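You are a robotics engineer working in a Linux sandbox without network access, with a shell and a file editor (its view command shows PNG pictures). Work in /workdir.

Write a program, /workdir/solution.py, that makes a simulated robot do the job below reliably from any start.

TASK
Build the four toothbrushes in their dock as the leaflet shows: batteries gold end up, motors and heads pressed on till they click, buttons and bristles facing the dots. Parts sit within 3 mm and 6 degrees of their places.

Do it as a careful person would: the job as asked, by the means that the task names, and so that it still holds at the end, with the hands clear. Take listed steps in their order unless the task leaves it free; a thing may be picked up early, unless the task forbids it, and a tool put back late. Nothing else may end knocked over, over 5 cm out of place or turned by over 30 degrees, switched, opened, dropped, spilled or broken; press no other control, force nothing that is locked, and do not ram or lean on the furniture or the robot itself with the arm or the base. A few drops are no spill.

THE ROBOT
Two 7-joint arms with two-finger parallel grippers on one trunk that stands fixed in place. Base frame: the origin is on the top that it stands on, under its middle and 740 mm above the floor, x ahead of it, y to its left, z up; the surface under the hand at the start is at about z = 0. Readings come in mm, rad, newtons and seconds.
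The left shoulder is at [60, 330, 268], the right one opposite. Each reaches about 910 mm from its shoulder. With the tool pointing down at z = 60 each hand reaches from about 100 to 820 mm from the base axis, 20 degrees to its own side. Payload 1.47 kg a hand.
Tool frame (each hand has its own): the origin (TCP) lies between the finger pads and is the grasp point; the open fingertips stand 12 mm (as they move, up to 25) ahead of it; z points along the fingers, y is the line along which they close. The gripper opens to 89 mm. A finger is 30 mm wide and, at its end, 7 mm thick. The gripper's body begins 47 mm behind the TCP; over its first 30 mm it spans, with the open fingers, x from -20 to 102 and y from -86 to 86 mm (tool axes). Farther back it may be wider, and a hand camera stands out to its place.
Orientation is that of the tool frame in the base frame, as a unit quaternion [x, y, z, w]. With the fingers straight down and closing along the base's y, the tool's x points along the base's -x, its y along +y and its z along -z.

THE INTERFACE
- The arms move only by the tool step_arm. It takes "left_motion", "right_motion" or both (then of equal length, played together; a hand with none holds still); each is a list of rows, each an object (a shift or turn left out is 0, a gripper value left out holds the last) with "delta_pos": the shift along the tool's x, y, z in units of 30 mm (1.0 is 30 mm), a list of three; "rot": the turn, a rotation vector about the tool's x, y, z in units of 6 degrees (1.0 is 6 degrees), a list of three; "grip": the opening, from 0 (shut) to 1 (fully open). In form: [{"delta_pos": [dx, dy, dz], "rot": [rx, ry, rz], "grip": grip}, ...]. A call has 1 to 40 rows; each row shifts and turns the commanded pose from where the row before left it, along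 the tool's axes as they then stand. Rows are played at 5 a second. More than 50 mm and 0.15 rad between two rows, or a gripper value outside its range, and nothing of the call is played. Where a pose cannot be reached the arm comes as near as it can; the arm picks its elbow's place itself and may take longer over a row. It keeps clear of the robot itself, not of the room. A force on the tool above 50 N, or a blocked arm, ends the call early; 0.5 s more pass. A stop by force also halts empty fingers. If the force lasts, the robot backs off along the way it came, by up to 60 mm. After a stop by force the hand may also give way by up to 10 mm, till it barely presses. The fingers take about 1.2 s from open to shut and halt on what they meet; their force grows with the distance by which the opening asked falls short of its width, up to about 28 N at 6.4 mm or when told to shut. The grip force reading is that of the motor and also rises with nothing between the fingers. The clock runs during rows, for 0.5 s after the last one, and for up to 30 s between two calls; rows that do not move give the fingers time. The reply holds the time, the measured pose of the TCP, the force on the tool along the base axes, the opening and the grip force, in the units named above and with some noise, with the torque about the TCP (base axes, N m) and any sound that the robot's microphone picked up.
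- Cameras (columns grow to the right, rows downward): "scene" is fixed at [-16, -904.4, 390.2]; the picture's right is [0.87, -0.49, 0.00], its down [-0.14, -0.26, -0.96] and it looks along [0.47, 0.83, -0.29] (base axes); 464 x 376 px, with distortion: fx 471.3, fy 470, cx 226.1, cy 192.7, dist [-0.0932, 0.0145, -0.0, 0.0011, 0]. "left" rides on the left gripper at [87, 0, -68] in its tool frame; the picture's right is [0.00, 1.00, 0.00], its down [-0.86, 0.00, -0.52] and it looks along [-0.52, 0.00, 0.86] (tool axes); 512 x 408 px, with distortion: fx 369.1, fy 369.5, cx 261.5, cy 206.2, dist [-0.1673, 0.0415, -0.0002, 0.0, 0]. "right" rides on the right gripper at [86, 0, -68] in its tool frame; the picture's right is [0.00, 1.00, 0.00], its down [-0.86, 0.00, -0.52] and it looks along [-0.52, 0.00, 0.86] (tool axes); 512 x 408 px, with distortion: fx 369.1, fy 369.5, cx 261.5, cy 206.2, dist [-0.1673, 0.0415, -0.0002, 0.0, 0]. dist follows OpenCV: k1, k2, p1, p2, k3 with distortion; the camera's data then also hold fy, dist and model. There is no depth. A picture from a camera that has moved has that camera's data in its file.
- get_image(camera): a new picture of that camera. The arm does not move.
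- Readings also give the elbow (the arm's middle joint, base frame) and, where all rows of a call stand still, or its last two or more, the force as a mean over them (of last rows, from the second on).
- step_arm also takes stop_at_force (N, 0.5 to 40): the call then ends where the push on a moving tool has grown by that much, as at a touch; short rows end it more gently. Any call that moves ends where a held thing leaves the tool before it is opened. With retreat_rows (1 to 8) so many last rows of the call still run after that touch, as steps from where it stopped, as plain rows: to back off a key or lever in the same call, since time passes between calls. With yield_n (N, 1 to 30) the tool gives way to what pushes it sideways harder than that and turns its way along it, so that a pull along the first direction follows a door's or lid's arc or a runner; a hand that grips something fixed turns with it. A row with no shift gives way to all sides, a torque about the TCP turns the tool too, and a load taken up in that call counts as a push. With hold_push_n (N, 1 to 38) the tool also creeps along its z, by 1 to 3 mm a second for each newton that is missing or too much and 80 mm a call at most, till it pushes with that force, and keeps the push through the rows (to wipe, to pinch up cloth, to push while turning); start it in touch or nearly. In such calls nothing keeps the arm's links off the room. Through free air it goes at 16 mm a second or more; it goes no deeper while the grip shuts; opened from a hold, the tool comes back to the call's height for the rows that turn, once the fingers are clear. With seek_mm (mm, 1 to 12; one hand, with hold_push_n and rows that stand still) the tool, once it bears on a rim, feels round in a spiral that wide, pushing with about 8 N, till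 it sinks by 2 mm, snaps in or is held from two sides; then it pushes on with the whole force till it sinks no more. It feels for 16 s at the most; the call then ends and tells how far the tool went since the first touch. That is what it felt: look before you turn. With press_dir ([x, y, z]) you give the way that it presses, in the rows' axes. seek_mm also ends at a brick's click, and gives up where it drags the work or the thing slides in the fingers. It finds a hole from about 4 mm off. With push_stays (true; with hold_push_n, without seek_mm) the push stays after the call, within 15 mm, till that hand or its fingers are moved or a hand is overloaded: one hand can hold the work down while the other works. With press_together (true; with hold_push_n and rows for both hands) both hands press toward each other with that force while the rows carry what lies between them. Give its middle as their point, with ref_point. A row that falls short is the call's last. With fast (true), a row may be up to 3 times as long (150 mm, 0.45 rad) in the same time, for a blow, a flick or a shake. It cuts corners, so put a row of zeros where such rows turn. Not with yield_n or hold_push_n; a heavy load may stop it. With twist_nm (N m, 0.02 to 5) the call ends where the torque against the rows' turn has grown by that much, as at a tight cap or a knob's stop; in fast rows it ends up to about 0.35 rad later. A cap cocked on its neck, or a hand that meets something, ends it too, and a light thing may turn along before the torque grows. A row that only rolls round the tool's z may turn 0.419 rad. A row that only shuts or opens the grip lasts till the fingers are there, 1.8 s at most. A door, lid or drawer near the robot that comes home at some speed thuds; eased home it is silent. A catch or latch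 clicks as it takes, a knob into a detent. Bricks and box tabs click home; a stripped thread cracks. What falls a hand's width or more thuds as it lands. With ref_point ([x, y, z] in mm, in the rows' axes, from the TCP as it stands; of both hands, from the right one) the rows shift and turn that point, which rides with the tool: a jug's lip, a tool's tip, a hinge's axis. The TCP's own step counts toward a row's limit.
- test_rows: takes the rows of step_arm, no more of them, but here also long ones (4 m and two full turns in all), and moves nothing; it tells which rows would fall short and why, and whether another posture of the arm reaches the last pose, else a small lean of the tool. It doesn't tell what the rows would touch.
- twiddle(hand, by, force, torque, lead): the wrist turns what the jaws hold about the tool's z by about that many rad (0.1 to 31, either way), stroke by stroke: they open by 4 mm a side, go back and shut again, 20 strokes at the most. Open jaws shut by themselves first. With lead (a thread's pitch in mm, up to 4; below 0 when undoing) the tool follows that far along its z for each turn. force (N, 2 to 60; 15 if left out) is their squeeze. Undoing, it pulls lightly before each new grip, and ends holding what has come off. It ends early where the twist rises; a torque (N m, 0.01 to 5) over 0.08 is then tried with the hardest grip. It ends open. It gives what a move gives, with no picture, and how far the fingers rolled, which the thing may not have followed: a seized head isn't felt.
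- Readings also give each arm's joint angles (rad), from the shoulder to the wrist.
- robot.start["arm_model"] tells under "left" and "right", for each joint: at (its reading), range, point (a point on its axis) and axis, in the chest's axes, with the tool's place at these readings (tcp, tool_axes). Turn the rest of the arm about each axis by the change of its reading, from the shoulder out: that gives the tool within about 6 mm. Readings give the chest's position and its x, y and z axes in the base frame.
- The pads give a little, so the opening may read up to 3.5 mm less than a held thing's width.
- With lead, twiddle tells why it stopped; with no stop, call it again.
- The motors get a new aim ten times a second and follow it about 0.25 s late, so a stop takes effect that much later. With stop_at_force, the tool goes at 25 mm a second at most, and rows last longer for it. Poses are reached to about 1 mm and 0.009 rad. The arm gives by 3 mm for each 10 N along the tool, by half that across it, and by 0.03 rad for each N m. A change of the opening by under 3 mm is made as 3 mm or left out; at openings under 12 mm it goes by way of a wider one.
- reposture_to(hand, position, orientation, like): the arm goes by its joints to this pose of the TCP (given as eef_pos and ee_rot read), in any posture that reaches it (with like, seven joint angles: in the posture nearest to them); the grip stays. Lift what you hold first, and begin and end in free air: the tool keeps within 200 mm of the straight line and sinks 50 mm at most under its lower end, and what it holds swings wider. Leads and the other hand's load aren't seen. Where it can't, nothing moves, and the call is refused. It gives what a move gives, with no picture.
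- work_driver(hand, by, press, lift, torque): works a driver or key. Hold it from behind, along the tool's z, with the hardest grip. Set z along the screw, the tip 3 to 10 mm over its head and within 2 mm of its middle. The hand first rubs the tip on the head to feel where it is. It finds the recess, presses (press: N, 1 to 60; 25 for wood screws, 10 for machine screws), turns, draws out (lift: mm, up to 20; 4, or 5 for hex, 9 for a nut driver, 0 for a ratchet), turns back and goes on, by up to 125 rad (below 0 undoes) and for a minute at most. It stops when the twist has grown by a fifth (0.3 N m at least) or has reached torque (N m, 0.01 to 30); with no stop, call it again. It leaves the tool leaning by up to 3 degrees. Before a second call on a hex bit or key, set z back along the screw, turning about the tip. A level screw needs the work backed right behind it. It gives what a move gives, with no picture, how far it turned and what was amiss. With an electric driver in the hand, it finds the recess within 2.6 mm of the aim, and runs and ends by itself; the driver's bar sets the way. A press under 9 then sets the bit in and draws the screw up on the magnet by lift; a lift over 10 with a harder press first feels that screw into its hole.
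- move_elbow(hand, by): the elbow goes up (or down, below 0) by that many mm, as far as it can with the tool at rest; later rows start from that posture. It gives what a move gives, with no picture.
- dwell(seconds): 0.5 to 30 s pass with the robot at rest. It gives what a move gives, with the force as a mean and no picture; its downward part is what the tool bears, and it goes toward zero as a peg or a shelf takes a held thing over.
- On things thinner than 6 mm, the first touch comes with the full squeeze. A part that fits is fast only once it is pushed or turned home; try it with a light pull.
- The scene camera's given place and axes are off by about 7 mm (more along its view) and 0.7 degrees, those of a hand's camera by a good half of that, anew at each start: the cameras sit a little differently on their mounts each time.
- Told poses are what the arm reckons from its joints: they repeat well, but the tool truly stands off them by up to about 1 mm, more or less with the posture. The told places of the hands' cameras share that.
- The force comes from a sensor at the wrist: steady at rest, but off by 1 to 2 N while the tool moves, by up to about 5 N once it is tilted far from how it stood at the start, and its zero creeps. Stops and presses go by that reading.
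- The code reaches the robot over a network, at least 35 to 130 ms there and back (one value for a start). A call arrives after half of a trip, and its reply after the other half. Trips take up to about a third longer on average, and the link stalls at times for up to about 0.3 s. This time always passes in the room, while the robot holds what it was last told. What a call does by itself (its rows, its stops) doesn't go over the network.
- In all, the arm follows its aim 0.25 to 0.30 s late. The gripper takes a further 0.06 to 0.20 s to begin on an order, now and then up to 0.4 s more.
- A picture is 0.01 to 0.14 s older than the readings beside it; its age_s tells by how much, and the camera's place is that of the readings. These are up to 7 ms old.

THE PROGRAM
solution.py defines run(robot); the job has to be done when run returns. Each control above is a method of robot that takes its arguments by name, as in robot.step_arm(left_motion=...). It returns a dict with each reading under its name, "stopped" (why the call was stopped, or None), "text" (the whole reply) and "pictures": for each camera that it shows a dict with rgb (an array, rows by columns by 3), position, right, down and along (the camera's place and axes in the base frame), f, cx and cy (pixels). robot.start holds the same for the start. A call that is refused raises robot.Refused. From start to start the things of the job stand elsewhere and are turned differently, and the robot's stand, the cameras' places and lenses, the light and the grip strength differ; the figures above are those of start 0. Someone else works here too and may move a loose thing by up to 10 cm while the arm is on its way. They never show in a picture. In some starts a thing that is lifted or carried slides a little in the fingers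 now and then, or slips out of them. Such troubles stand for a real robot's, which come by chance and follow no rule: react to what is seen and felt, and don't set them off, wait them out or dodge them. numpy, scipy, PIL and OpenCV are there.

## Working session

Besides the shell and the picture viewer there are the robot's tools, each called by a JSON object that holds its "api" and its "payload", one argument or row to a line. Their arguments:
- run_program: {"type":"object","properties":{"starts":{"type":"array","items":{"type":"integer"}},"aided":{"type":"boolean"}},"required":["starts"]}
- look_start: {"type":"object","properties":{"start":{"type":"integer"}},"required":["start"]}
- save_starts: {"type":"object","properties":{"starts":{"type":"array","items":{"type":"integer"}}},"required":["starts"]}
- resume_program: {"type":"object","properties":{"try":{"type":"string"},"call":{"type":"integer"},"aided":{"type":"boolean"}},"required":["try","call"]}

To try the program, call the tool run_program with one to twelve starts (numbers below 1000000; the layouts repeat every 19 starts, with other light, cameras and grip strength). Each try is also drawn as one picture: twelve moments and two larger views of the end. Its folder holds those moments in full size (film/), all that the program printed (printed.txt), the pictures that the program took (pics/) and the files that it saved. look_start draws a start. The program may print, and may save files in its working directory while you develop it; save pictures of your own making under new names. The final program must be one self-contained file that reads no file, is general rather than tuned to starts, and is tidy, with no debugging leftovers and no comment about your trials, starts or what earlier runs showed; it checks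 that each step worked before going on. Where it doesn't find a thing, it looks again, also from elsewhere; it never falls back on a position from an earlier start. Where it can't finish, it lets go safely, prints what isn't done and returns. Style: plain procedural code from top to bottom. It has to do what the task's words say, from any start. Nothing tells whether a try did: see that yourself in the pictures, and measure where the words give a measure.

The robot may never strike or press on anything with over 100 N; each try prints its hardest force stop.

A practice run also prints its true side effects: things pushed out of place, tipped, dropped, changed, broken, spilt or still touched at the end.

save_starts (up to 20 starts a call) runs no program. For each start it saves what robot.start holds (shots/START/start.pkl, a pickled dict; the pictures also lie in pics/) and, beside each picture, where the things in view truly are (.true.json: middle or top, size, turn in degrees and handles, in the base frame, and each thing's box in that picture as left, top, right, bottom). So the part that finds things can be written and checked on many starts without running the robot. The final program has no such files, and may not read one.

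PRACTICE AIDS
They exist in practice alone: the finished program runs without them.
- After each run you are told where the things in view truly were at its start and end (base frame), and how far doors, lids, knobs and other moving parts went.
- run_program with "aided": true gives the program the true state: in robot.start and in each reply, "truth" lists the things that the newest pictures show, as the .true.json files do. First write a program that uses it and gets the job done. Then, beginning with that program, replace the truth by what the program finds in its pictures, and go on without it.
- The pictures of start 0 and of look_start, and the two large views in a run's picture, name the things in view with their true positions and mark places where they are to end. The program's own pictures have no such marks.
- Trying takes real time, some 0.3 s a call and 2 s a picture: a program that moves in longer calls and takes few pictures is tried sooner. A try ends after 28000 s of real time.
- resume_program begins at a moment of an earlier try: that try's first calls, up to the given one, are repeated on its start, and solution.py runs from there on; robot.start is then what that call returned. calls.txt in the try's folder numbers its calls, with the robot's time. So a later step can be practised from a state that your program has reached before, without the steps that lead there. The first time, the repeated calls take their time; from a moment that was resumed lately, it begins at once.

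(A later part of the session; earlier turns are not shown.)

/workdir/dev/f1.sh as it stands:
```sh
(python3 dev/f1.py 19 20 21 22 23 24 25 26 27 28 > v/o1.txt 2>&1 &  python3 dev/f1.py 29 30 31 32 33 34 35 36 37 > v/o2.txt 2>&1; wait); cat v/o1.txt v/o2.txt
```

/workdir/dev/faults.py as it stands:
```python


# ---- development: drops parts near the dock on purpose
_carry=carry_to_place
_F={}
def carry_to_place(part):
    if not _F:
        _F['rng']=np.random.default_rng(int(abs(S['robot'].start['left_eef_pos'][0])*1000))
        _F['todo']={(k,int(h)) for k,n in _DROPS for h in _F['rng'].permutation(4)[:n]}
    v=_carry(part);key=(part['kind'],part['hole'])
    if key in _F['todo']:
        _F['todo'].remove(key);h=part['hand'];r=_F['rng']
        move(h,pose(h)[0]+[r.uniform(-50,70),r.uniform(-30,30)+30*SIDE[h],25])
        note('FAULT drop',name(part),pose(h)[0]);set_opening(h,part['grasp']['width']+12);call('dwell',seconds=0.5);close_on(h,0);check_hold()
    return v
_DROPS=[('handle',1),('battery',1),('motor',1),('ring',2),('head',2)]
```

```bash
cd /workdir; cat src/30_find.py
```

```text
# ---------------------------------------------------------------- finding things

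def cylinder_outline(band, foot, R, eye, share):
    axis = R[:, None, :, 2]
    along = ((eye - foot) * axis).sum(2, keepdims=True)
    near = eye - foot - along * axis + 1e-6
    graze = np.arccos(np.minimum(band.radius / np.linalg.norm(near, axis=2, keepdims=True), 0.95))
    near = unit(near)
    beside = np.cross(axis, near)
    for side in (-1, 1):
        radial = np.cos(graze) * near + side * np.sin(graze) * beside
        yield foot + band.radius * radial + (band.low + share * (band.high - band.low)) * axis, axis * (band.high - band.low), radial
    for side, height, shows in zip((-1, 1), (band.low, band.high), band.ends):
        facing = side * (along - height) > 0
        angle = np.where(facing & shows, np.pi + (2 * share - 1) * (np.pi - graze), (2 * share - 1) * graze)
        radial = np.cos(angle) * near + np.sin(angle) * beside
        yield (foot + band.radius * radial + height * axis, np.cross(axis, radial) * np.pi * band.radius,
               np.where(facing & (not shows), -radial, radial) + side * axis)


def box_outline(band, foot, R, eye, share):
    axes, half = R.transpose(2, 0, 1)[:, :, None], (*band.box, (band.high - band.low) / 2)
    centre = foot + axes[2] * (band.low + band.high) / 2
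    for i, j, k in ((0, 1, 2), (1, 2, 0), (2, 0, 1)):
        for one, two in itertools.product((-axes[j], axes[j]), (-axes[k], axes[k])):
            edge = centre + half[j] * one + half[k] * two
            on_outline = ((eye - edge) * one).sum(2, keepdims=True) * ((eye - edge) * two).sum(2, keepdims=True) < 0
            yield edge + (1.6 * share[::2] - 0.7) * half[i] * axes[i], 3 * half[i] * axes[i] * on_outline, one + two


def outline(band, p, R, eye, count=6):
    """Points round a band as seen from the eye, for many poses: places, outward directions, lengths in view."""
    foot, share = (p + R[:, :, :2] @ band.shift)[:, None], (np.arange(count)[:, None] + 0.5) / count
    pieces = [np.broadcast_arrays(*piece) for piece in (box_outline if band.box else cylinder_outline)(band, foot, R, eye, share)]
    points, tangents, outward = (np.concatenate(column, 1) for column in zip(*pieces))
    normal = np.cross(tangents, unit(points - eye))
    sign = np.sign((normal * outward).sum(2, keepdims=True))
    return points, unit(normal) * sign, np.linalg.norm(normal, axis=2)


def likeness(kind, colour, p, R, views, masks, soft=2.0):
    """How well the part's paints lie inside its outline and not outside, for many poses; 1 is perfect."""
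    total, count = np.zeros(len(p)), np.full(len(p), 0.5)
    for view, mask in zip(views, masks):
        rows = np.flatnonzero(sample(view['lab'], project(view, p + R[:, :, 2] * BODY[kind] / 2)[:, None]).any((1, 2)))
        gain, seen, whole = 0, 0, 0
        for band in SHAPES[kind] if len(rows) else ():
            if band.paint:
                image = unlike(view, colour if band.paint == 'own' else band.paint)
                points, normal, length = outline(band, p[rows], R[rows], view['p'], 5)
                inner = project(view, points - normal * min(soft, 0.35 * band.radius, 2 if kind == 'ring' else soft))
                outer = project(view, points + normal * soft)
                facing = np.sign(band.shift[0]) * (unit(view['p'] - p[rows]) * R[rows, :, 0]).sum(1, keepdims=True)
                length = length * (0.4 if band.paint == 'white' else 1) * np.clip(1.2 + 2 * facing, 0, 1)  # bristles and back hide each other
                weight = length * sample(mask, inner)
                inside, outside = sample(image, inner), 0.4 + (sample(image, outer) - 0.4) * sample(mask, outer)
                gain += (weight * (outside - inside) / (outside + 2 * inside + 0.08)).sum(1)
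                seen, whole = seen + weight.sum(1), whole + length.sum(1)
        if len(rows):
            total[rows] += gain / whole
            count[rows] += seen / whole
    return total / count


def resting(kind, x):
    """Poses of a part at rest, from rows of: x and y of its middle, heading, tilt, roll and the ground's height."""
    R = about_z(x[:, 2]) @ about_y(x[:, 3]) @ about_z(x[:, 4])
    centre = x[:, :3] * [1, 1, 0]
    rise = np.abs(R[:, 2, 2])
    centre[:, 2] = x[:, 5] + rise * BODY[kind] / 2 + np.sqrt(1 - rise ** 2) * SHAPES[kind][0].radius
    propped = (kind == 'head') * (x[:, 3] == 90) * 3.8 * R[:, 2, 0]  # a head lies on its bristles or its back
    return centre - R[:, :, 2] * BODY[kind] / 2, about_z(x[:, 2]) @ about_y(x[:, 3] + propped) @ about_z(x[:, 4])


def plan_grid(centre, half_size, z, mm):
    return grid(np.arange(-half_size[0], half_size[0], mm) + centre[0],
                np.arange(-half_size[1], half_size[1], mm) + centre[1], [z])[:, :, 0]


def may_hold_part(X):
    """False for points inside the robot, the leaflet or the towel."""
    ok = np.ones(X.shape[:-1], bool)
    for band in FLANGES + FOOT:
        ok &= np.linalg.norm(X[..., :2] - band.shift, axis=-1) > band.radius
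    local = (X - S['leaflet'][0]) @ S['leaflet'][1]
    ok &= (local[..., 0] < LEAFLET_LEAN * local[..., 2]) | (np.abs(local[..., 1]) > LEAFLET_WIDTH / 2)
    for outline_xy in S['cloths']:
        cover = np.zeros((400, 800), np.float32)
        cv2.fillPoly(cover, [(outline_xy[:, ::-1] / 2.5 + [400, 50]).astype(np.int32)], 1)
        ok &= sample(cover, X[..., 1::-1] / 2.5 + [400, 50]) < 0.5
    return ok


def search(part, views, centre, half_size):
    """The likeliest pose of a part in a region of the table, where no other known part is, and its score."""
    kind, colour = part['kind'], part['colour']
    masks = [open_to_view(view, others(part)) for view in views]
    for view, mask in zip(views, masks):
        for dot in DOTS:
            blank(mask, view, (dot + 9 * circle(12)) @ S['dock'][1].T + S['dock'][0], 1)
    band = SHAPES[kind][-1 if kind == 'head' else 0]
    height, rolls = (band.low + band.high) / 2, (0, 90, 180, 270) if kind == 'head' else [0]
    plan = plan_grid(centre, half_size, 0, 3)
    plan[..., 2] = ground(plan)

    def grounds_near(X):
        return ground(X[:, None] + (3 if kind == 'ring' else 8) * circle(4))

    def layer(band, z):
        images = [paint_map(view, colour if band.paint == 'own' else band.paint) for view in views]
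        paint = from_above(views, images, masks, plan + z * UP)
        return cv2.GaussianBlur(paint, (0, 0), band.radius / 5) - cv2.GaussianBlur(paint, (0, 0), band.radius / 1.5)

    standing = layer(band, height) + (layer(SHAPES[kind][1], 44) if kind == 'battery' else 0)
    ways = [(band, standing, [0], 20), (band, layer(band, band.radius), [90], 14),
            (band, layer(band, 0.7 * (height + band.radius)), [30, 55], 5)]
    if kind in ('battery', 'motor'):
        ways.append((band, layer(band, BODY[kind] - height), [180], 8))
    if kind == 'head':
        ways.append((SHAPES[kind][0], ways[1][1], [55, 90], 8))
    starts = []
    for band, paint, tilts, count in ways:
        peaks = np.argwhere((paint == cv2.dilate(paint, np.ones((5, 5)))) & (paint > 0.03) & may_hold_part(plan))
        peaks = plan[tuple(peaks[np.argsort(-paint[tuple(peaks.T)])[:count]].T)]
        for tilt in tilts:
            yaws = range(0, 360, 20) if 0 < tilt < 180 or kind == 'head' else [0]
            for yaw, roll in itertools.product(yaws, rolls if tilt else [0]):
                offset = about_z(yaw) @ about_y(tilt) @ about_z(roll) @ [*band.shift, (band.low + band.high - BODY[kind]) / 2]
                for spot, levels in zip(peaks - offset, grounds_near(peaks - offset)):
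                    starts += [[*spot[:2], yaw, tilt, roll, level] for level in set(levels)]
    if not starts:
        return {'score': 0}

    def score(x, soft):
        p, R = resting(kind, x)
        centres = p + R[:, :, 2] * BODY[kind] / 2
        possible = may_hold_part(centres[:, None])[:, 0] & (grounds_near(centres) == x[:, 5:]).any(1)
        for decoy in S['decoys']:
            possible &= np.linalg.norm(centres - decoy, axis=1) > 20
        at_step = np.ptp(ground(centres[:, None] + 0.5 * max(BODY[kind], 24) * circle(8)), axis=1) > 0
        doubt = np.where(x[:, 3] % 90 == 0, 0, np.where(at_step, 0.05, 0.25))
        doubt += (kind == 'head') * 0.2 * (x[:, 3] != 0)
        return likeness(kind, colour, p, R, views, masks, soft) * (1 - doubt) * possible

    x = np.array(starts)
    scores = score(x, 4)
    way = np.where(x[:, 3] % 90 == 0, x[:, 3], 45)
    x = np.concatenate([x[way == w][np.argsort(-scores[way == w])[:6]] for w in np.unique(way)])
    for soft, step, keep in ((3.5, 1, 6), (2, 0.5, 3), (2, 0.2, 1)):
        spread = step * np.array([[5, 5, 12 * (kind == 'head' or tilt % 180 != 0), 10 * (tilt % 90 != 0), 0, 0]
                                  for tilt in x[:, 3]])
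        x, scores = climb(lambda rows: score(rows, soft), x, spread, 5)
        x = x[np.argsort(-scores)[:keep]]
        slides = np.c_[about_z(x[:, 2])[:, :2, 0], np.zeros((len(x), 4))] * BODY[kind] * step
        trials = x[:, None] + slides[:, None] * np.repeat(np.linspace(-0.4, 0.4, 17), 2)[:, None]
        trials[:, ::2, 5] = np.where(x[:, 5:] == 0, BOARD_TOP, 0)
        trials = np.concatenate([trials + [0, 0, 0, 0, roll, 0] for roll in rolls], 1)
        scores = score(trials.reshape(-1, 6), soft).reshape(len(x), -1)
        x, scores = trials[np.arange(len(x)), scores.argmax(1)], scores.max(1)
    p, R = resting(kind, x)
    return {'p': p[0], 'R': R[0], 'score': scores[0]}


def fit_edges(bands, p, R, views, masks, axes, give, reaches=(6, 3, 2)):
    """Moves a pose till the bands' outlines lie on the pictures' edges.

    'give' tells how far it may be off: mm along the columns of 'axes' and degrees about them, at the bands' middle.
    Gives the pose and the share of the outline that found its edge."""
    pivot = p + R[:, 2] * (bands[0].low + bands[-1].high) / 2
    give = np.array(give, float) * np.repeat([1, np.pi / 180], 3)
    x, agreed = np.zeros(6), 0

    def moved(x):
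        spin = Rotation.from_rotvec(axes @ (x * give)[3:]).as_matrix()
        return pivot + spin @ (p - pivot) + axes @ (x * give)[:3], spin @ R

    for reach in reaches:
        p_now, R_now = moved(x)
        edges = []
        for view, mask in zip(views, masks):
            lines = [outline(band, p_now[None], R_now[None], view['p'], 16) for band in bands]
            points, normal, length = (np.concatenate([line[i][0] for line in lines]) for i in range(3))
            pixels, across, strength = find_edges(view, points, normal, reach)
            shown = np.sqrt(np.minimum(length / 30, 2)) * (sample(mask, project(view, points)) > 0.9)
            edges.append((view, (points - p_now) @ R_now, pixels, across, shown, np.clip(strength / 8 - 0.3, 0, 1)))
        shown, clear = (np.concatenate([edge[i] for edge in edges]) for i in (4, 5))

        def errors(x):
            p_try, R_try = moved(x)
            return np.concatenate([((project(view, local @ R_try.T + p_try) - pixels) * across).sum(1)
                                   for view, local, pixels, across, _, _ in edges])

        for scale in reach * np.array([1, 0.5, 0.3, 0.25]):
            error = errors(x)
            slope = np.stack([errors(x + 0.01 * step) - error for step in np.eye(6)], 1) / 0.01
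            weight = shown * clear / (1 + (error / scale) ** 2) / 1.5
            x += np.linalg.lstsq(np.r_[slope * weight[:, None], np.eye(6)], -np.r_[error * weight, x], rcond=None)[0]
        agreed = (shown ** 2 * clear * (np.abs(errors(x)) < 1)).sum() / max((shown ** 2).sum(), 1e-6)
    return *moved(x), agreed


def find_leaflet(views):
    """The middle of the leaflet's foot and the way it leans, from where it hides the wooden table."""
    masks = [open_to_view(view) for view in views]
    woods = [paint_map(view, 'wood') for view in views]
    half = LEAFLET_WIDTH / 2
    foot = grid([0], np.linspace(-half + 8, half - 8, 30), [0]).reshape(-1, 3)
    sides = np.array([[LEAFLET_LEAN * z, side * half, z] for side in (-1, 1) for z in range(4, 60, 6)])
    outward = np.r_[np.tile([-1, 0, 0], (len(foot), 1)), np.sign(sides) * [0, 1, 0]]

    def score(x, soft):
        frames = about_z(x[:, 2]).transpose(0, 2, 1)
        outer, inner = ((np.r_[foot, sides] + k * soft * outward) @ frames + x[:, None] * [1, 1, 0] for k in (1, -1))
        return (from_above(views, woods, masks, outer) - from_above(views, woods, masks, inner)).mean(1)

    centre, R = S['board']
    x = grid(np.arange(165, 260, 6), np.arange(-120, 121, 12), np.arange(-12, 13, 3)).reshape(-1, 3)
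    x = np.c_[((x * [1, 1, 0]) @ R.T + centre)[:, :2], x[:, 2] + heading(R[:, 0])]
    x = x[np.argsort(-score(x, 8))[:6]]
    x, scores = climb(lambda rows: score(rows, 3), x, np.tile([4, 10, 1.5], (len(x), 1)), 10, 40)
    best = x[scores.argmax()]
    return best * [1, 1, 0], about_z(best[2])


def find_cloths(views):
    """Outlines of the patches of a part's colour that are too large for a part."""
    X = plan_grid(S['board'][0], (420, 660), 15, 3)
    masks = [open_to_view(view) for view in views]
    cloths = []
    for colour in COLOURS:
        patch = (from_above(views, [paint_map(view, colour) for view in views], masks, X) > 0.35).astype(np.uint8)
        patch = cv2.morphologyEx(patch, cv2.MORPH_CLOSE, np.ones((2, 2)))
        patch = cv2.morphologyEx(patch, cv2.MORPH_OPEN, cv2.getStructuringElement(cv2.MORPH_ELLIPSE, (19, 19)))
        for contour in cv2.findContours(patch, cv2.RETR_EXTERNAL, cv2.CHAIN_APPROX_SIMPLE)[0]:
            cloths.append(X[contour[:, 0, 1], contour[:, 0, 0], :2])
    return cloths


def find_parts(views, parts):
    """Finds these parts anywhere on the table, the clearest first, so that no two share a place."""
    for part in parts:
        part['state'] = 'lost'
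    region = (S['board'][0], (400, 620))
    guesses = [search(part, views, *region) for part in parts]
    while max(guess['score'] for guess in guesses) > FAINT:
        best = int(np.argmax([guess['score'] for guess in guesses]))
        parts[best].update(guesses[best], state='loose')
        guesses[best] = {'score': 0}
        for i, guess in enumerate(guesses):
            if guess['score'] and np.linalg.norm(middle({**parts[i], **guess}) - middle(parts[best])) < 60:
                guesses[i] = search(parts[i], views, *region)


def refine(part, views, give=2):
    """Fits a loose part's pose to the edges in these pictures."""
    masks = [open_to_view(view, in_front(part)) for view in views]
    if abs(part['R'][2, 2]) > 0.9999:
        gives = (give, give, 0.2, 0, 0, 2 * give ** 2 * (part['kind'] == 'head'))
    else:
        gives = (give, give, 0.7 * give, *[(4 if part['kind'] == 'ring' else 1.5) * give] * 3)
    part['p'], part['R'], _ = fit_edges(SHAPES[part['kind']], part['p'], part['R'], views, masks, np.eye(3), gives)


def shows(part, views, fingers=True):
    """How well these pictures show the part in its pose."""
    masks = [open_to_view(view, others(part), fingers) for view in views]
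    return likeness(part['kind'], part['colour'], part['p'][None], part['R'][None], views, masks)[0]


def turn_over(part):
    part['p'], part['R'] = part['p'] + part['R'][:, 2] * BODY[part['kind']], part['R'] @ np.diag([1, -1, -1])


def bore_shows(handle, views):
    """How clearly a bore shows in the handle's upper end: above 0 if it does, 0 if that end is hidden."""
    ends = handle['p'] + np.arange(76.5, 80, 0.5)[:, None, None] * handle['R'][:, 2]
    across = circle(16) @ handle['R'].T
    total, count = 0, 0.02
    for view in views:
        facing = unit(view['p'] - ends[0, 0]) @ handle['R'][:, 2]
        inner, outer = (project(view, ends + radius * across) for radius in (6, 9))
        if facing > 0.25 and sample(open_to_view(view, in_front(handle)), outer).min() > 0.9:
            steps = np.log((sample(view['lab'][..., 0], outer) + 3) / (sample(view['lab'][..., 0], inner) + 3))
            total, count = total + facing ** 2 * (np.median(np.abs(steps), 1).min() - 0.07), count + facing ** 2
    return total / count


def on_edges(bands, p, R, view, mask):
    """How much of the bands' outline lies on edges of the picture that run the same way, for many poses."""
    dy, dx = np.gradient(cv2.GaussianBlur(view['lab'], (0, 0), 1.3), axis=(0, 1))
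    slopes = np.stack([(dx * dx).sum(2), 2 * (dx * dy).sum(2), (dy * dy).sum(2)], 2)
    slopes /= cv2.GaussianBlur(slopes[..., 0] + slopes[..., 2], (0, 0), 3.3)[..., None] + 0.6
    lines = [outline(band, p, R, view['p'], 7) for band in bands]
    points, normal, length = (np.concatenate(column, 1) for column in zip(*lines))
    pixels = project(view, points)
    across = unit(project(view, points + 0.1 * normal) - pixels)
    strength = np.sqrt(np.maximum((sample(slopes, pixels) * across[..., [0, 0, 1]] * across[..., [0, 1, 1]]).sum(2), 0))
    weight = np.minimum(length, 25) * sample(mask, pixels)
    return (weight * strength).sum(1) / (weight.sum(1) + 20)


def painted(part, p, R, view, lowest=0):
    """How much of the part's side shows its own colour toward the camera, from this far up; for many poses."""
    band = SHAPES[part['kind']][part['kind'] == 'battery']
    axis = R[:, None, :, 2]
    X = p[:, None] + axis * np.linspace(max(band.low, lowest), band.high, 14)[1:-1, None]
    facing = unit(np.cross(axis, np.cross(view['p'] - X, axis)))
    pixels = project(view, np.concatenate([X + band.radius * unit(facing + k * np.cross(axis, facing)) for k in (-0.5, 0, 0.5)], 1))
    return sample(paint_map(view, part['colour']), pixels).mean(1)


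def fit_held(part, view):
    """Finds how the held part sits in the fingers, where it may have slid down and tipped since it was last seen."""
    (tool_p, tool_R), grasp = view['tool'], part['grasp']
    bands, mask = SHAPES[part['kind']] + BORES.get(part['kind'], []), open_to_view(view, fingers=False)

    def slid(x):
        tip = about_y(x[:, 3])
        return pads + tip @ (foot - pads) + x[:, :3], tip @ turned

    def score(x):
        feet, frames = slid(x)
        p, R = tool_p + feet @ tool_R.T, tool_R @ frames
        size = np.linalg.norm(x * [1, 0, 1, 0.6], axis=1)
        along_sight = (unit(x[:, :3] * [1, 0, 1]) @ unit(EYE - pads)) ** 8 * np.where(x[:, 3] * sag < 10, 1, 0.3)
        doubt = 0.006 * size + (0.08 + 0.3 * along_sight) * (size > 1.4) + np.where(x[:, 3] * sag > 0, 0.1, 0.2) * (x[:, 3] != 0)
        return (on_edges(bands, p, R, view, mask) + 0.5 * likeness(part['kind'], part['colour'], p, R, [view], [mask], 1)
                + 0.4 * painted(part, p, R, view) - doubt)

    foot, turned = grasp['in_hand']
    spine = foot + np.arange(BODY[part['kind']])[:, None] * turned[:, 2]
    pads = spine[np.linalg.norm(spine - (fingertip(grasp['width']) - 10) * UP, axis=1).argmin()]
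    lever = np.cross(spine.mean(0) - pads, grasp['down'])[1]
    sag = np.sign(lever) * (abs(lever) > 4)  # the way in which its weight tips it
    downs = unit(np.linspace(grasp['down'], -tool_R[2], 13) * [1, 0, 1])
    upright = np.abs(downs @ turned[:, 2]).min() > 0.97
    slides = np.unique((np.arange(0, 20, 0.5)[:, None, None] * downs).round().reshape(-1, 3), axis=0)
    tips = [0] if upright else [tip for tip in range(-33, 34, 3) if abs(tip) < 19 or tip * sag > 0 and abs(lever) > 9]
    starts = np.array([[*slide, tip] for slide in slides for tip in tips if np.linalg.norm(slide) >= abs(tip) // 8])
    x = np.array([rows[score(rows).argmax()] for rows in starts + np.arange(-1.6, 1.7, 0.8)[:, None, None] * [0, 1, 0, 0]])
    x = (np.r_[x, np.zeros((1, 4))] * [1, 0, 1, 1] + np.arange(-2, 2.1, 0.25)[:, None, None] * [0, 1, 0, 0]).reshape(-1, 4)
    best = x[score(x).argmax()]
    if np.linalg.norm(best[[0, 2, 3]]) > 1.5:
        grasp['in_hand'] = tuple(one[0] for one in slid(best[None] * [1, 0.5, 1, 1]))
    foot, turned = grasp['in_hand']
    p, R, _ = fit_edges(bands, tool_p + tool_R @ foot, tool_R @ turned, [view], [mask], tool_R, (0.15, 0.4, 0.1, 0.05, 0.1, 0), (5, 3, 2))
    part.update(p=p, R=R)
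    grasp.update(seen=((p - tool_p) @ tool_R, tool_R.T @ R), down=-tool_R[2])


def fit_dock(views):
    """Fits the dock's pose to its dots and open holes, and tells how well they agree with the pictures."""
    filled = {part['hole'] for part in others() if part['state'] == 'docked'}
    marks = [Band(0, 0, 8, shift=dot[:2]) for dot in DOTS]
    marks += [Band(0, 0, 13.3, shift=HOLES[hole, :2]) for hole in range(4) if hole not in filled]
    masks = [open_to_view(view, others() + [S['held']] * bool(S['held'])) for view in views]
    p, R, agreed = fit_edges(marks, *S['dock'], views, masks, np.eye(3), (2, 2, 0, 0, 0, 1), (8, 4, 2))
    if agreed > 0.4:
        shift_dock(p, R)
    return agreed > 0.4


def shift_dock(p, R):
    spin = R @ S['dock'][1].T
    for part in others():
        if part['state'] == 'docked':
            part['p'], part['R'] = p + spin @ (part['p'] - S['dock'][0]), spin @ part['R']
    S['dock'] = (p, R)


def place_of(part, z):
    """The point at this height over the part's hole."""
    return (S['dock'][0] + S['dock'][1] @ HOLES[part['hole']]) * [1, 1, 0] + z * UP


def part_below(part):
    """The part that this one goes on or in, or None for a handle."""
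    stack = [other for other in S['parts'] if other['hole'] == part['hole']]
    return dict(zip(SHAPES, [None] + stack))[part['kind']]


def fit_target(part, view):
    """Where the thing stands that the held part is to go on or in, and whether the picture shows it there."""
    guess = place_of(part, 0) if part['kind'] == 'handle' else part_below(part)['p'] * [1, 1, 0]
    mask = open_to_view(view, [part] + in_front(part))
    sight = unit(view['p'] - place_of(part, PLACES[part['kind']].rim))
    p, _, agreed = fit_edges(PLACES[part['kind']].target, guess, np.eye(3), [view], [mask], about_z(heading(sight)),
                             (0.1 + sight[2] ** 2, 1.2, 0, 0, 0, 0))
    return (p, True) if agreed > 0.3 else (guess, False)


def fit_seated(part, view):
    """Fits a part to a picture of its place, and tells whether it sits there."""
    place = PLACES[part['kind']]
    p, R = place_of(part, place.seat), S['dock'][1] @ about_z(180)
    hidden = max(place.shoulder - place.seat, 0)
    bands = [band._replace(low=max(band.low, hidden), ends=(False, band.ends[1]))
             for band in SHAPES[part['kind']] if band.high > hidden]
    mask = open_to_view(view, in_front(part))
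    found, _, agreed = fit_edges(bands, p, R, [view], [mask], np.eye(3), (0.6, 0.6, 3, 0, 0, 0), (8, 4, 2))
    part.update(p=found * [1, 1, 0] + place.seat * UP, R=R)
    paint = painted(part, p[None], R[None], view, hidden)[0]
    if part['kind'] == 'battery':  # its side mirrors the handle, so its top tells the colour better
        paint = sample(paint_map(view, 'gold'), project(view, found + BODY['battery'] * UP + 5 * circle(12))).mean()
    S['note']('seated', name(part), (found - p).round(1), round(agreed, 2), round(paint, 2))
    return found[2] < place.seat + 3.5 and agreed > 0.33 and paint > (0.45 if part['kind'] in ('handle', 'motor') else 0.15)


def button_bearing(motor, view):
    """The heading of a standing motor's button, or None if the picture does not show it."""
    body = [Band(5, 37, 12.5, ends=NEITHER), Band(37, 43, 12.5, ends=NEITHER), Band(56, 74, 1.7)]
    p, _, _ = fit_edges(body, motor['p'], np.eye(3), [view], [open_to_view(view, fingers=False)], np.eye(3), (1, 1, 0.3, 0, 0, 0))
    bearings = heading(view['p'] - p) + np.arange(-60, 60.1, 0.5)
    X = grid([14.2], np.linspace(-4.2, 4.2, 22), [BUTTON]).reshape(-1, 3) @ about_z(bearings).transpose(0, 2, 1) + p
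    before_body = np.clip(12.3 - np.abs(np.cross(unit((X - view['p']) * [1, 1, 0]), X - p)[..., 2]), 0, 1)
    below, here, above = (sample(view['lab'], project(view, X + z * UP)) for z in (-10, 0, 10))
    contrast = np.minimum(np.linalg.norm(here - below, axis=2), np.linalg.norm(here - above, axis=2))
    score = (np.clip(contrast / 10 - 0.7, 0, 1) * before_body).sum(1) / (before_body.sum(1) + 3)
    if score.max() < 0.5:
        return None
    return np.average(bearings, weights=np.maximum(score - 0.6 * score.max(), 0))
```

```bash
cd /workdir; export OMP_NUM_THREADS=1 OPENBLAS_NUM_THREADS=1; cat src/*.py dev/trace.py dev/faults.py > solution.py; python3 -m py_compile solution.py && echo built; cp -r src src_040; time bash dev/f1.sh | cut -c1-200
```

```text
built
19 1 | 57 45 71 57 40 42 43 37 60 51 59 59 55 61 47 66 35 30 31 32 25s []
20 1 | 59 52 53 54 35 20 32 40 60 59 67 54 43 56 56 56 37 31 34 33 24s ['pink handle e4 tilt 46/45 sc 0.52']
21 1 | 53 62 71 58 41 41 35 31 58 48 62 49 62 58 54 53 36 29 30 33 26s []
22 1 | 54 58 52 56 39 42 33 27 60 52 49 64 69 70 64 60 36 32 35 34 28s []
23 1 | 63 54 68 49 33 38 32 28 58 45 56 56 42 60 44 58 35 27 31 27 21s ['pink motor e5 tilt 90/85 sc 0.45']
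24 1 | 64 56 61 50 32 35 27 45 62 57 61 61 41 67 52 61 35 31 33 31 27s ['purple ring e1 tilt 90/43 sc 0.52']
25 1 | 55 57 50 48 38 45 31 39 64 36 31 53 54 70 55 37 36 26 31 33 23s ['orange motor e16 tilt 67/90 sc 0.32', 'purple ring e5 tilt 90/0 sc 0.56']
26 1 | 49 55 63 53 41 29 25 43 65 53 58 60 51 55 60 57 34 32 34 30 25s ['green ring e6 tilt 44/0 sc 0.56']
27 1 | 53 54 51 56 42 28 29 42 64 55 52 62 64 61 53 41 39 33 34 33 27s ['purple ring e1 tilt 90/50 sc 0.53']
28 1 | 57 55 59 62 30 37 36 36 62 57 57 58 71 55 50 47 39 33 33 32 22s ['red ring e3 tilt 22/0 sc 0.47']
29 1 | 50 50 64 47 40 33 41 35 63 55 61 62 63 51 53 42 37 29 33 30 25s []
30 1 | 60 54 63 60 29 32 46 43 58 55 67 58 70 50 46 49 40 34 33 31 26s []
31 1 | 60 62 58 54 41 43 45 33 65 54 66 55 50 61 61 70 39 34 36 36 23s []
32 1 | 52 62 57 54 32 33 42 32 64 57 57 56 57 65 43 64 38 32 34 31 25s []
33 1 | 59 52 46 58 42 32 28 41 55 54 64 51 67 64 54 50 35 32 33 29 28s ['orange handle e5 tilt 5/0 sc 0.47', 'purple ring e2 tilt 90/50 sc 0.54']
34 1 | 50 53 55 55 33 38 46 44 52 52 52 62 43 51 44 65 36 30 32 31 22s ['green ring e6 tilt 90/0 sc 0.52']
35 1 | 59 51 42 60 32 22 44 34 48 56 66 53 43 62 56 71 38 32 33 32 22s ['orange handle e4 tilt 5/0 sc 0.42', 'yellow ring e2 tilt 70/90 sc 0.43']
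36 1 | 61 50 54 43 30 39 29 37 58 46 67 39 61 55 47 54 35 30 31 31 23s []
37 1 | 60 57 66 57 31 36 42 35 49 51 64 53 61 50 62 52 34 30 33 33 23s []
real	4m11.383s
user	7m42.455s
sys	0m3.207s
```

{"api": "run_program", "payload": {
  "starts": [120,121,123,125],
  "aided": true
}}

```text
start 120: the program ran to its end; ended at 2971 s after 2182 calls; force stops 0; side effects: none; picture: runs/040_start120/film.png
truly, at the start (base frame, mm): blue brush handle middle [449.0, 267.0, 51.0], turned 80.0 degrees; toothbrush battery middle [178.0, 221.0, 7.0], turned -91.0 degrees; yellow name ring middle [305.0, -325.0, 17.0], turned 123.0 degrees; pink brush handle middle [442.0, 53.0, 51.0], turned -111.0 degrees; toothbrush battery middle [292.0, 230.0, 37.0], turned -96.0 degrees; green name ring middle [322.0, -392.0, 17.0], turned -101.0 degrees; orange brush handle middle [347.0, 396.0, 51.0], turned -142.0 degrees; toothbrush battery middle [317.0, 334.0, 37.0], turned -90.0 degrees; teal brush handle middle [516.0, 355.0, 51.0], turned 107.0 degrees; toothbrush battery middle [305.0, 367.0, 37.0], turned -24.0 degrees; blue brush motor middle [460.0, -62.0, 25.0], turned -161.0 degrees; blue brush head middle [360.0, -294.0, 50.0], turned -90.0 degrees; pink brush motor middle [407.0, -246.0, 25.0], turned 174.0 degrees; pink brush head middle [360.0, -170.0, 50.0], turned -90.0 degrees; orange brush motor middle [547.0, -145.0, 12.0], turned -2.0 degrees; orange brush head middle [360.0, -356.0, 50.0], turned -90.0 degrees
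truly, at the end (base frame, mm): blue brush handle middle [330.0, 111.0, 59.0], turned 80.0 degrees; pink brush handle middle [330.0, 51.0, 59.0], turned -110.0 degrees; orange brush handle middle [330.0, -9.0, 59.0], turned 99.0 degrees; teal brush handle middle [330.0, -69.0, 59.0], turned 106.0 degrees; blue brush motor middle [330.0, 111.0, 135.0], turned -88.0 degrees; blue brush head middle [328.0, 111.0, 192.0], turned -90.0 degrees; pink brush motor middle [330.0, 51.0, 135.0], turned -89.0 degrees; pink brush head middle [328.0, 51.0, 192.0], turned -90.0 degrees; orange brush motor middle [330.0, -9.0, 135.0], turned -91.0 degrees; orange brush head middle [328.0, -9.0, 192.0], turned -88.0 degrees; teal brush motor middle [330.0, -69.0, 135.0], turned -90.0 degrees; teal brush head middle [328.0, -69.0, 192.0], turned -89.0 degrees
Setback: the orange handle slipped out of the fingers
Setback: the gold battery slipped out of the fingers
Setback: the orange motor slipped out of the fingers
Setback: the yellow ring slipped out of the fingers
Setback: the red ring slipped out of the fingers
Setback: the orange head slipped out of the fingers
Setback: the teal head slipped out of the fingers
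All four toothbrushes are built.

start 121: the program ran to its end; ended at 4819 s after 3391 calls; force stops 0; side effects: none; picture: runs/040_start121/film.png
truly, at the start (base frame, mm): blue brush handle middle [512.0, 201.0, 51.0], turned -12.0 degrees; toothbrush battery middle [232.0, 149.0, 37.0], turned -66.0 degrees; yellow name ring middle [242.0, -449.0, 17.0], turned -163.0 degrees; pink brush handle middle [391.0, 182.0, 51.0], turned -59.0 degrees; toothbrush battery middle [317.0, 222.0, 37.0], turned -90.0 degrees; orange brush handle middle [350.0, 275.0, 51.0], turned 127.0 degrees; toothbrush battery middle [197.0, 164.0, 25.0], turned 109.0 degrees; purple name ring middle [258.0, -246.0, 17.0], turned -147.0 degrees; teal brush handle middle [360.0, 225.0, 51.0], turned 89.0 degrees; toothbrush battery middle [278.0, 164.0, 37.0], turned 44.0 degrees; red name ring middle [215.0, -287.0, 17.0], turned 134.0 degrees; blue brush motor middle [468.0, -133.0, 25.0], turned -48.0 degrees; blue brush head middle [360.0, -344.0, 50.0], turned -90.0 degrees; pink brush motor middle [457.0, -540.0, 12.0], turned -76.0 degrees; pink brush head middle [360.0, -220.0, 50.0], turned -90.0 degrees; orange brush motor middle [500.0, -223.0, 25.0], turned 29.0 degrees
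truly, at the end (base frame, mm): blue brush handle middle [330.0, 60.0, 59.0], turned -39.0 degrees; yellow name ring middle [329.0, 60.0, 149.0], turned 136.0 degrees; pink brush handle middle [330.0, 0.0, 59.0], turned -62.0 degrees; green name ring middle [329.0, 0.0, 149.0], turned -174.0 degrees; orange brush handle middle [330.0, -59.0, 59.0], turned 143.0 degrees; purple name ring middle [330.0, -60.0, 149.0], turned 60.0 degrees; teal brush handle middle [330.0, -120.0, 59.0], turned 88.0 degrees; red name ring middle [330.0, -120.0, 149.0], turned 68.0 degrees; blue brush motor middle [330.0, 60.0, 135.0], turned -91.0 degrees; blue brush head middle [409.0, 150.0, 20.0], turned 92.0 degrees; pink brush motor middle [330.0, 0.0, 135.0], turned -90.0 degrees; pink brush head middle [328.0, 0.0, 192.0], turned -91.0 degrees; orange brush motor middle [330.0, -59.0, 135.0], turned -89.0 degrees; orange brush head middle [328.0, -59.0, 192.0], turned -91.0 degrees; teal brush motor middle [330.0, -120.0, 135.0], turned -89.0 degrees; teal brush head middle [328.0, -120.0, 192.0], turned -92.0 degrees
Setback: the blue handle slipped out of the fingers
Setback: the gold battery slipped out of the fingers
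Setback: the blue motor slipped out of the fingers
Setback: the blue motor slipped out of the fingers
Setback: the yellow ring slipped out of the fingers
Setback: the green ring slipped out of the fingers
Setback: the purple ring slipped out of the fingers
Setback: the blue head slipped out of the fingers
Setback: the blue head could not be set down for a better grip
Setback: the blue head could not be set down for a better grip
Setback: the teal head slipped out of the fingers
Setback: the blue head could not be set down for a better grip
Setback: the blue head could not be set down for a better grip
Setback: the blue head could not be set down for a better grip
Setback: the blue head could not be set down for a better grip
Setback: the blue head slipped out of the fingers
Not done: blue head of brush 1

start 123: the program ran to its end; ended at 3648 s after 2378 calls; force stops 0; side effects: none; picture: runs/040_start123/film.png
truly, at the start (base frame, mm): blue brush handle middle [392.0, 198.0, 51.0], turned 116.0 degrees; toothbrush battery middle [264.0, 187.0, 37.0], turned 174.0 degrees; yellow name ring middle [308.0, -410.0, 17.0], turned 44.0 degrees; pink brush handle middle [400.0, 99.0, 51.0], turned 39.0 degrees; toothbrush battery middle [317.0, 222.0, 37.0], turned -90.0 degrees; green name ring middle [212.0, -362.0, 17.0], turned 129.0 degrees; orange brush handle middle [343.0, 369.0, 51.0], turned -33.0 degrees; toothbrush battery middle [227.0, 172.0, 37.0], turned -150.0 degrees; purple name ring middle [227.0, -201.0, 17.0], turned -55.0 degrees; teal brush handle middle [447.0, 441.0, 12.0], turned 4.0 degrees; toothbrush battery middle [264.0, 155.0, 37.0], turned 70.0 degrees; red name ring middle [291.0, -461.0, 5.0],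 turned 106.0 degrees; blue brush motor middle [482.0, -275.0, 25.0], turned 160.0 degrees; blue brush head middle [360.0, -344.0, 50.0], turned -90.0 degrees; pink brush motor middle [404.0, -485.0, 12.0], turned -84.0 degrees; pink brush head middle [360.0, -220.0, 50.0], turned -90.0 degrees
truly, at the end (base frame, mm): blue brush handle middle [329.0, 61.0, 59.0], turned 106.0 degrees; yellow name ring middle [329.0, 60.0, 150.0], turned -74.0 degrees; pink brush handle middle [330.0, 0.0, 59.0], turned 39.0 degrees; green name ring middle [331.0, 0.0, 149.0], turned 166.0 degrees; orange brush handle middle [330.0, -60.0, 59.0], turned -35.0 degrees; purple name ring middle [330.0, -60.0, 149.0], turned -54.0 degrees; teal brush handle middle [329.0, -121.0, 59.0], turned 38.0 degrees; red name ring middle [291.0, -461.0, 5.0], turned 106.0 degrees; blue brush motor middle [329.0, 60.0, 136.0], turned -88.0 degrees; blue brush head middle [327.0, 60.0, 193.0], turned -92.0 degrees; pink brush motor middle [330.0, 0.0, 135.0], turned -89.0 degrees; pink brush head middle [328.0, 0.0, 192.0], turned -89.0 degrees; orange brush motor middle [330.0, -60.0, 135.0], turned -89.0 degrees; orange brush head middle [328.0, -60.0, 192.0], turned -90.0 degrees; teal brush motor middle [474.0, -347.0, 24.0], turned -153.0 degrees; teal brush head middle [360.0, -282.0, 50.0], turned -90.0 degrees
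Setback: the teal handle is not where it was
Setback: the teal handle slipped out of the fingers
Setback: the teal handle was put in upside down
Setback: the gold battery slipped out of the fingers
Setback: the gold battery is not where it was
Setback: the gold battery is not where it was
Setback: the gold battery is not where it was
Setback: the gold battery is not where it was
Setback: the gold battery is not where it was
Setback: the gold battery is not where it was
Setback: the gold battery is not where it was
Setback: the gold battery is not where it was
Setback: the yellow ring slipped out of the fingers
Setback: the green ring slipped out of the fingers
Setback: the blue head slipped out of the fingers
Setback: the orange head slipped out of the fingers
Setback: there is no way to grip the orange head
Not done: gold battery of brush 4, teal motor of brush 4, red ring of brush 4, teal head of brush 4

start 125: the program ran to its end; ended at 5365 s after 3289 calls; force stops 0; side effects: none; picture: runs/040_start125/film.png
truly, at the start (base frame, mm): blue brush handle middle [297.0, 124.0, 51.0], turned 64.0 degrees; toothbrush battery middle [205.0, 177.0, 37.0], turned -164.0 degrees; yellow name ring middle [276.0, -298.0, 17.0], turned -92.0 degrees; pink brush handle middle [446.0, 133.0, 51.0], turned -40.0 degrees; toothbrush battery middle [258.0, 256.0, 37.0], turned -67.0 degrees; green name ring middle [190.0, -313.0, 17.0], turned 173.0 degrees; orange brush handle middle [449.0, 249.0, 51.0], turned -87.0 degrees; toothbrush battery middle [162.0, 151.0, 37.0], turned 2.0 degrees; purple name ring middle [201.0, -152.0, 17.0], turned 174.0 degrees; teal brush handle middle [299.0, 212.0, 51.0], turned 180.0 degrees; toothbrush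 battery middle [267.0, 346.0, 37.0], turned -90.0 degrees; blue brush motor middle [423.0, -257.0, 25.0], turned 109.0 degrees; blue brush head middle [310.0, -344.0, 50.0], turned -90.0 degrees; pink brush motor middle [359.0, -335.0, 25.0], turned 22.0 degrees; pink brush head middle [310.0, -220.0, 50.0], turned -90.0 degrees; orange brush motor middle [399.0, -181.0, 25.0], turned -10.0 degrees
truly, at the end (base frame, mm): blue brush handle middle [280.0, 61.0, 59.0], turned 61.0 degrees; yellow name ring middle [280.0, 60.0, 149.0], turned 120.0 degrees; pink brush handle middle [280.0, 1.0, 59.0], turned -40.0 degrees; orange brush handle middle [280.0, -60.0, 59.0], turned -88.0 degrees; purple name ring middle [280.0, -60.0, 149.0], turned 105.0 degrees; teal brush handle middle [280.0, -120.0, 59.0], turned 78.0 degrees; red name ring middle [281.0, -119.0, 149.0], turned 141.0 degrees; blue brush motor middle [280.0, 61.0, 135.0], turned -89.0 degrees; blue brush head middle [278.0, 60.0, 192.0], turned -89.0 degrees; pink brush motor middle [280.0, 1.0, 135.0], turned -90.0 degrees; orange brush motor middle [280.0, -60.0, 135.0], turned -89.0 degrees; teal brush motor middle [280.0, -120.0, 135.0], turned -90.0 degrees; teal brush head middle [393.0, -151.0, 20.0], turned 0.0 degrees
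Setback: the teal handle slipped out of the fingers
Setback: the gold battery slipped out of the fingers
Setback: the teal motor slipped out of the fingers
Setback: the green ring slipped out of the fingers
Setback: there is no way to grip the green ring
Setback: there is no way to grip the green ring
Setback: the purple ring slipped out of the fingers
Setback: there is no way to grip the green ring
Setback: there is no way to grip the green ring
Setback: there is no way to grip the green ring
Setback: there is no way to grip the green ring
Setback: there is no way to grip the green ring
Setback: the orange head slipped out of the fingers
Setback: there is no way to grip the orange head
Setback: there is no way to grip the orange head
Setback: the teal head slipped out of the fingers
Setback: the teal head could not be set down for a better grip
Setback: the teal head could not be set down for a better grip
Setback: there is no way to grip the green ring
Setback: there is no way to grip the orange head
Setback: there is no way to grip the orange head
Setback: the teal head could not be set down for a better grip
Setback: the teal head could not be set down for a better grip
Setback: the teal head could not be set down for a better grip
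Setback: there is no way to grip the orange head
Setback: there is no way to grip the orange head
Setback: the teal head could not be set down for a better grip
Setback: the teal head could not be set down for a better grip
Not done: green ring of brush 2, pink head of brush 2, orange head of brush 3, teal head of brush 4
```

```bash
cd /workdir; L=runs/040_start121/log.txt; n=$(grep -n "FAULT drop blue head" $L | cut -d: -f1); tail -n +$n $L | grep -vE "shows|stop \[" | head -70 | cut -c1-200
```

```text
[1841|300]   FAULT drop blue head [344.3   3.5 291.7]
[1842|300]     sound [344.5, 3.5, 291.8] [-0.1, -1.2, 0.5] None ['heard: thud, thud']
[1842|300]     OPENING 11.6 -> 23.2 0.0
[1844|300]      OPENING 23.2 -> 0.0 16.9
[1844|300]   close_on right 0 -> True 0.0
[1844|300]   TROUBLE insert the blue head slipped out of the fingers
[1844|300]  TROUBLE install the blue head slipped out of the fingers
[1844|300] > recover blue head
[1848|301]   fit_dock (view) -> True 
[1848|301]   seated blue head [-0.  -0.5  0.4] 0.18 0.0
[1851|302]   fit_dock (view) -> True 
[1851|302]   seated blue head [ 0.1  0.3 -0.5] 0.15 0.0
[1851|302]  is_seated blue head -> False  T[  76.6  -48.1 -172. ] tilt 93 yaw -72.0 OFF
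[1851|302]  > survey
[1897|314]   > check_dock right
[1903|315]    fit_dock (view) -> True 
[1903|315]   find_parts (view,view,view,view) (blue head,pink head,orange head,teal head) -> None he:45 he:33 he:33 he:34
[1903|315] > install blue head
[1903|315]  > inspect blue head
[1921|318]   refine blue head (view,view,view) -> None score 0.44 mid [407.2  12.2  16.8] tilt 93 head 18 T[-2.3 -0.2  1.2] tilt 93 yaw -72.0
[1932|319]   refine blue head (view) 1 -> None score 0.44 mid [406.7  11.8  16.8] tilt 92 head 18 T[-1.8  0.3  1.2] tilt 93 yaw -72.0
[1935|319]   close_on left 11.50 -> True 12.5
[1936|319]  pick blue head -> False left in_hand [-61.9   0.   19.4] axis [57.2 -0.   3.1] cost 1.3 R(yaw -162.1 pitch 0.0) op 12.5
[1936|319]  > set_down blue head
[1938|320]   fit_held blue head view -> None d [-0.   0.4 -0. ] foot [-61.9   0.   19.4] T[-1.5  0.1  1.2] tilt 93 yaw -72.0 vs 93
[1944|320]     OPENING 12.5 -> 11.9 24.0
[1946|320]   let_go blue head loose -> None [440.3 149.6  17.9] tilt 90.1
[1946|320]  > inspect blue head
[1960|323]   refine blue head (view,view,view) -> None score 0.45 mid [400.  149.5  16.6] tilt 94 head 180 T[ 2.2 -0.4  1.4] tilt 93 yaw 90.0
[1970|324]   refine blue head (view) 1 -> None score 0.45 mid [400.8 149.5  16.7] tilt 92 head 180 T[ 1.3 -0.5  1.3] tilt 93 yaw 90.0
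[1977|324]   close_on left 11.50 -> True 11.9
[1978|324]  pick blue head -> False left in_hand [-61.8   0.   19.1] axis [57.1 -0.   4.2] cost 0.9 R(yaw -0.1 pitch 0.0) op 11.9
[1978|324]  > set_down blue head
[1980|325]   fit_held blue head view -> None d [ 0. -0.  0.] foot [-61.8   0.   19.1] T[ 1.6 -0.9  1.4] tilt 93 yaw 90.0 vs 94
[1988|325]   let_go blue head loose -> None [440.1 149.8  18.1] tilt 90.0
[1988|325]  > inspect blue head
[2002|328]   refine blue head (view,view,view) -> None score 0.45 mid [401.5 149.3  16.5] tilt 94 head 180 T[ 1.7 -0.3  1.5] tilt 93 yaw 90.0
[2012|329]   refine blue head (view) 1 -> None score 0.45 mid [402.2 149.5  16.5] tilt 93 head -180 T[ 0.9 -0.5  1.5] tilt 93 yaw 90.0
[2015|329]   close_on left 11.50 -> True 11.9
[2016|329]  pick blue head -> False left in_hand [-61.8   0.   20.3] axis [57.2 -0.   4.1] cost 0.9 R(yaw 0.1 pitch 0.0) op 11.9
[2016|329]  > set_down blue head
[2018|330]   fit_held blue head view -> None d [-0.   0.1 -0. ] foot [-61.8   0.   20.3] T[ 1.4 -0.4  1.4] tilt 93 yaw 90.0 vs 94
[2026|330]   let_go blue head loose -> None [440.  149.6  17.4] tilt 90.1
[2026|330]  > inspect blue head
[2040|333]   refine blue head (view,view,view) -> None score 0.45 mid [401.  149.6  16.3] tilt 94 head 180 T[2.1 0.4 1.7] tilt 93 yaw 90.0
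[2050|334]   refine blue head (view) 1 -> None score 0.45 mid [401.9 150.   16.5] tilt 93 head 180 T[1.2 0.1 1.5] tilt 93 yaw 90.0
[2056|334]   close_on left 11.50 -> True 12.5
[2057|334]  pick blue head -> False left in_hand [-61.9  -0.   19.1] axis [57.2  0.   3.9] cost 0.9 R(yaw -0.1 pitch 0.0) op 12.5
[2057|334]  > set_down blue head
[2059|335]   fit_held blue head view -> None d [-0.  -0.1 -0. ] foot [-61.9  -0.   19.1] T[ 1.8 -0.4  1.5] tilt 92 yaw 89.0 vs 94
[2060|335]     OPENING 12.5 -> 11.9 23.7
[2067|335]   let_go blue head loose -> None [440.2 149.7  18.5] tilt 90.0
[2067|335]  TROUBLE install the blue head could not be set down for a better grip
[2067|335] > recover blue head
[2067|335] > install blue head
[2067|335]  > inspect blue head
[2081|338]   refine blue head (view,view,view) -> None score 0.45 mid [401.1 149.5  16.4] tilt 94 head 179 T[ 2.1 -0.4  1.6] tilt 93 yaw 90.0
[2091|339]   refine blue head (view) 1 -> None score 0.45 mid [401.6 149.3  16.4] tilt 93 head 179 T[ 1.5 -0.2  1.6] tilt 93 yaw 90.0
[2098|339]   close_on left 11.50 -> True 11.9
[2099|339]  pick blue head -> False left in_hand [-61.8   0.   19.2] axis [57.1 -0.   4.2] cost 0.9 R(yaw -0.6 pitch 0.0) op 11.9
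[2099|339]  > set_down blue head
[2101|340]   fit_held blue head view -> None d [-0.   0.1 -0. ] foot [-61.8   0.   19.2] T[2.1 0.4 0.9] tilt 93 yaw 90.0 vs 94
[2109|340]   let_go blue head loose -> None [439.9 148.3  18.4] tilt 90.1
[2109|340]  > inspect blue head
[2123|343]   refine blue head (view,view,view) -> None score 0.45 mid [401.6 148.2  16.5] tilt 94 head 179 T[ 1.5 -0.1  1.5] tilt 93 yaw 90.0
[2133|344]   refine blue head (view) 1 -> None score 0.45 mid [401.9 148.2  16.4] tilt 93 head 180 T[ 1.1 -0.1  1.6] tilt 93 yaw 90.0
[2138|344]   close_on left 11.50 -> True 11.9
[2139|344]  pick blue head -> False left in_hand [-61.8  -0.   20.1] axis [57.1  0.   4.3] cost 1.0 R(yaw -0.5 pitch 0.0) op 11.9
[2139|344]  > set_down blue head
[2141|345]   fit_held blue head view -> None d [-0.   0.1 -0. ] foot [-61.8  -0.   20.1] T[2.4 0.1 0.9] tilt 93 yaw 90.0 vs 95
```

```bash
cd /workdir; L=runs/040_start123/log.txt; n=$(grep -n "FAULT drop gold" $L | cut -d: -f1); tail -n +$n $L | grep -vE "stop \[" | head -30 | cut -c1-200
```

```text
[633|105]   FAULT drop gold battery [336.7  29.4 208.5]
[634|105]     OPENING 14.1 -> 25.5 0.0
[636|105]      OPENING 25.5 -> 0.0 23.0
[636|105]   close_on left 0 -> True 0.0
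[636|105]   TROUBLE insert the gold battery slipped out of the fingers
[636|105]  TROUBLE install the gold battery slipped out of the fingers
[636|105] > recover gold battery
[640|106]   fit_dock (view) -> True 
[640|106]   seated gold battery [-0.1 -0.1 -2.1] 0.37 0.0
[643|107]   fit_dock (view) -> True 
[643|107]   seated gold battery [ 0.1 -0.1 -1. ] 0.43 0.0
[643|107]  is_seated gold battery -> False  T[  5.9  31.2 -14. ] tilt 0 yaw 118.0 OFF
[643|107]  > survey
[683|119]   > check_dock right
[687|120]    fit_dock (view) -> True 
[687|120]   find_parts (view,view,view,view) (blue motor,yellow ring,blue head,gold battery) -> None mo:59 ri:71 he:40 ba:47 mo:60 ri:60 he:30 ba:41 mo:59 ri:61 he:32 ba:33 mo:57 ri:43 he:35
[687|120] > install gold battery
[687|120]  > inspect gold battery
[699|123]   refine gold battery (view,view,view) -> None score 0.48 mid [263.4 154.1  36.3] tilt 0 head 0 T[ 0.6  0.9 -0. ] tilt 0 yaw 70.0
[706|124]   refine gold battery (view) 1 -> None score 0.48 mid [263.9 154.3  36.3] tilt 0 head 0 T[ 0.1  0.7 -0.1] tilt 0 yaw 70.0
[706|124]   shows gold battery (view) -> 0.45 
[713|124]   close_on left 14 -> True 13.5
[714|124]  pick gold battery -> True left in_hand [ 0.   0.  52.7] axis [  0.    0.  -57.3] cost 0.1 R(yaw -30.0 pitch 0.0) op 13.5
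[714|124]  > insert gold battery
[719|125]   fit_held gold battery view -> None d [ 0.  -0.5  0. ] foot [ 0.   0.  52.7] T[-1.1 -0.1  0.5] tilt 0 yaw 100.0 vs 0
[719|125]   fit_dock (view) -> True 
[719|125]   fit_target gold battery view -> ([329.   -1.1   0. ],True) 
[719|125]   fit_target gold battery view -> ([329.   -1.1   0. ],True) 
[726|126]   fit_held gold battery view -> None d [ 0.  -0.1  0. ] foot [ 0.   0.  52.7] T[-0.2  0.  -0.2] tilt 0 yaw 100.0 vs 0
[726|126]   fit_target gold battery view -> ([329.2  -0.9   0. ],True) 
```

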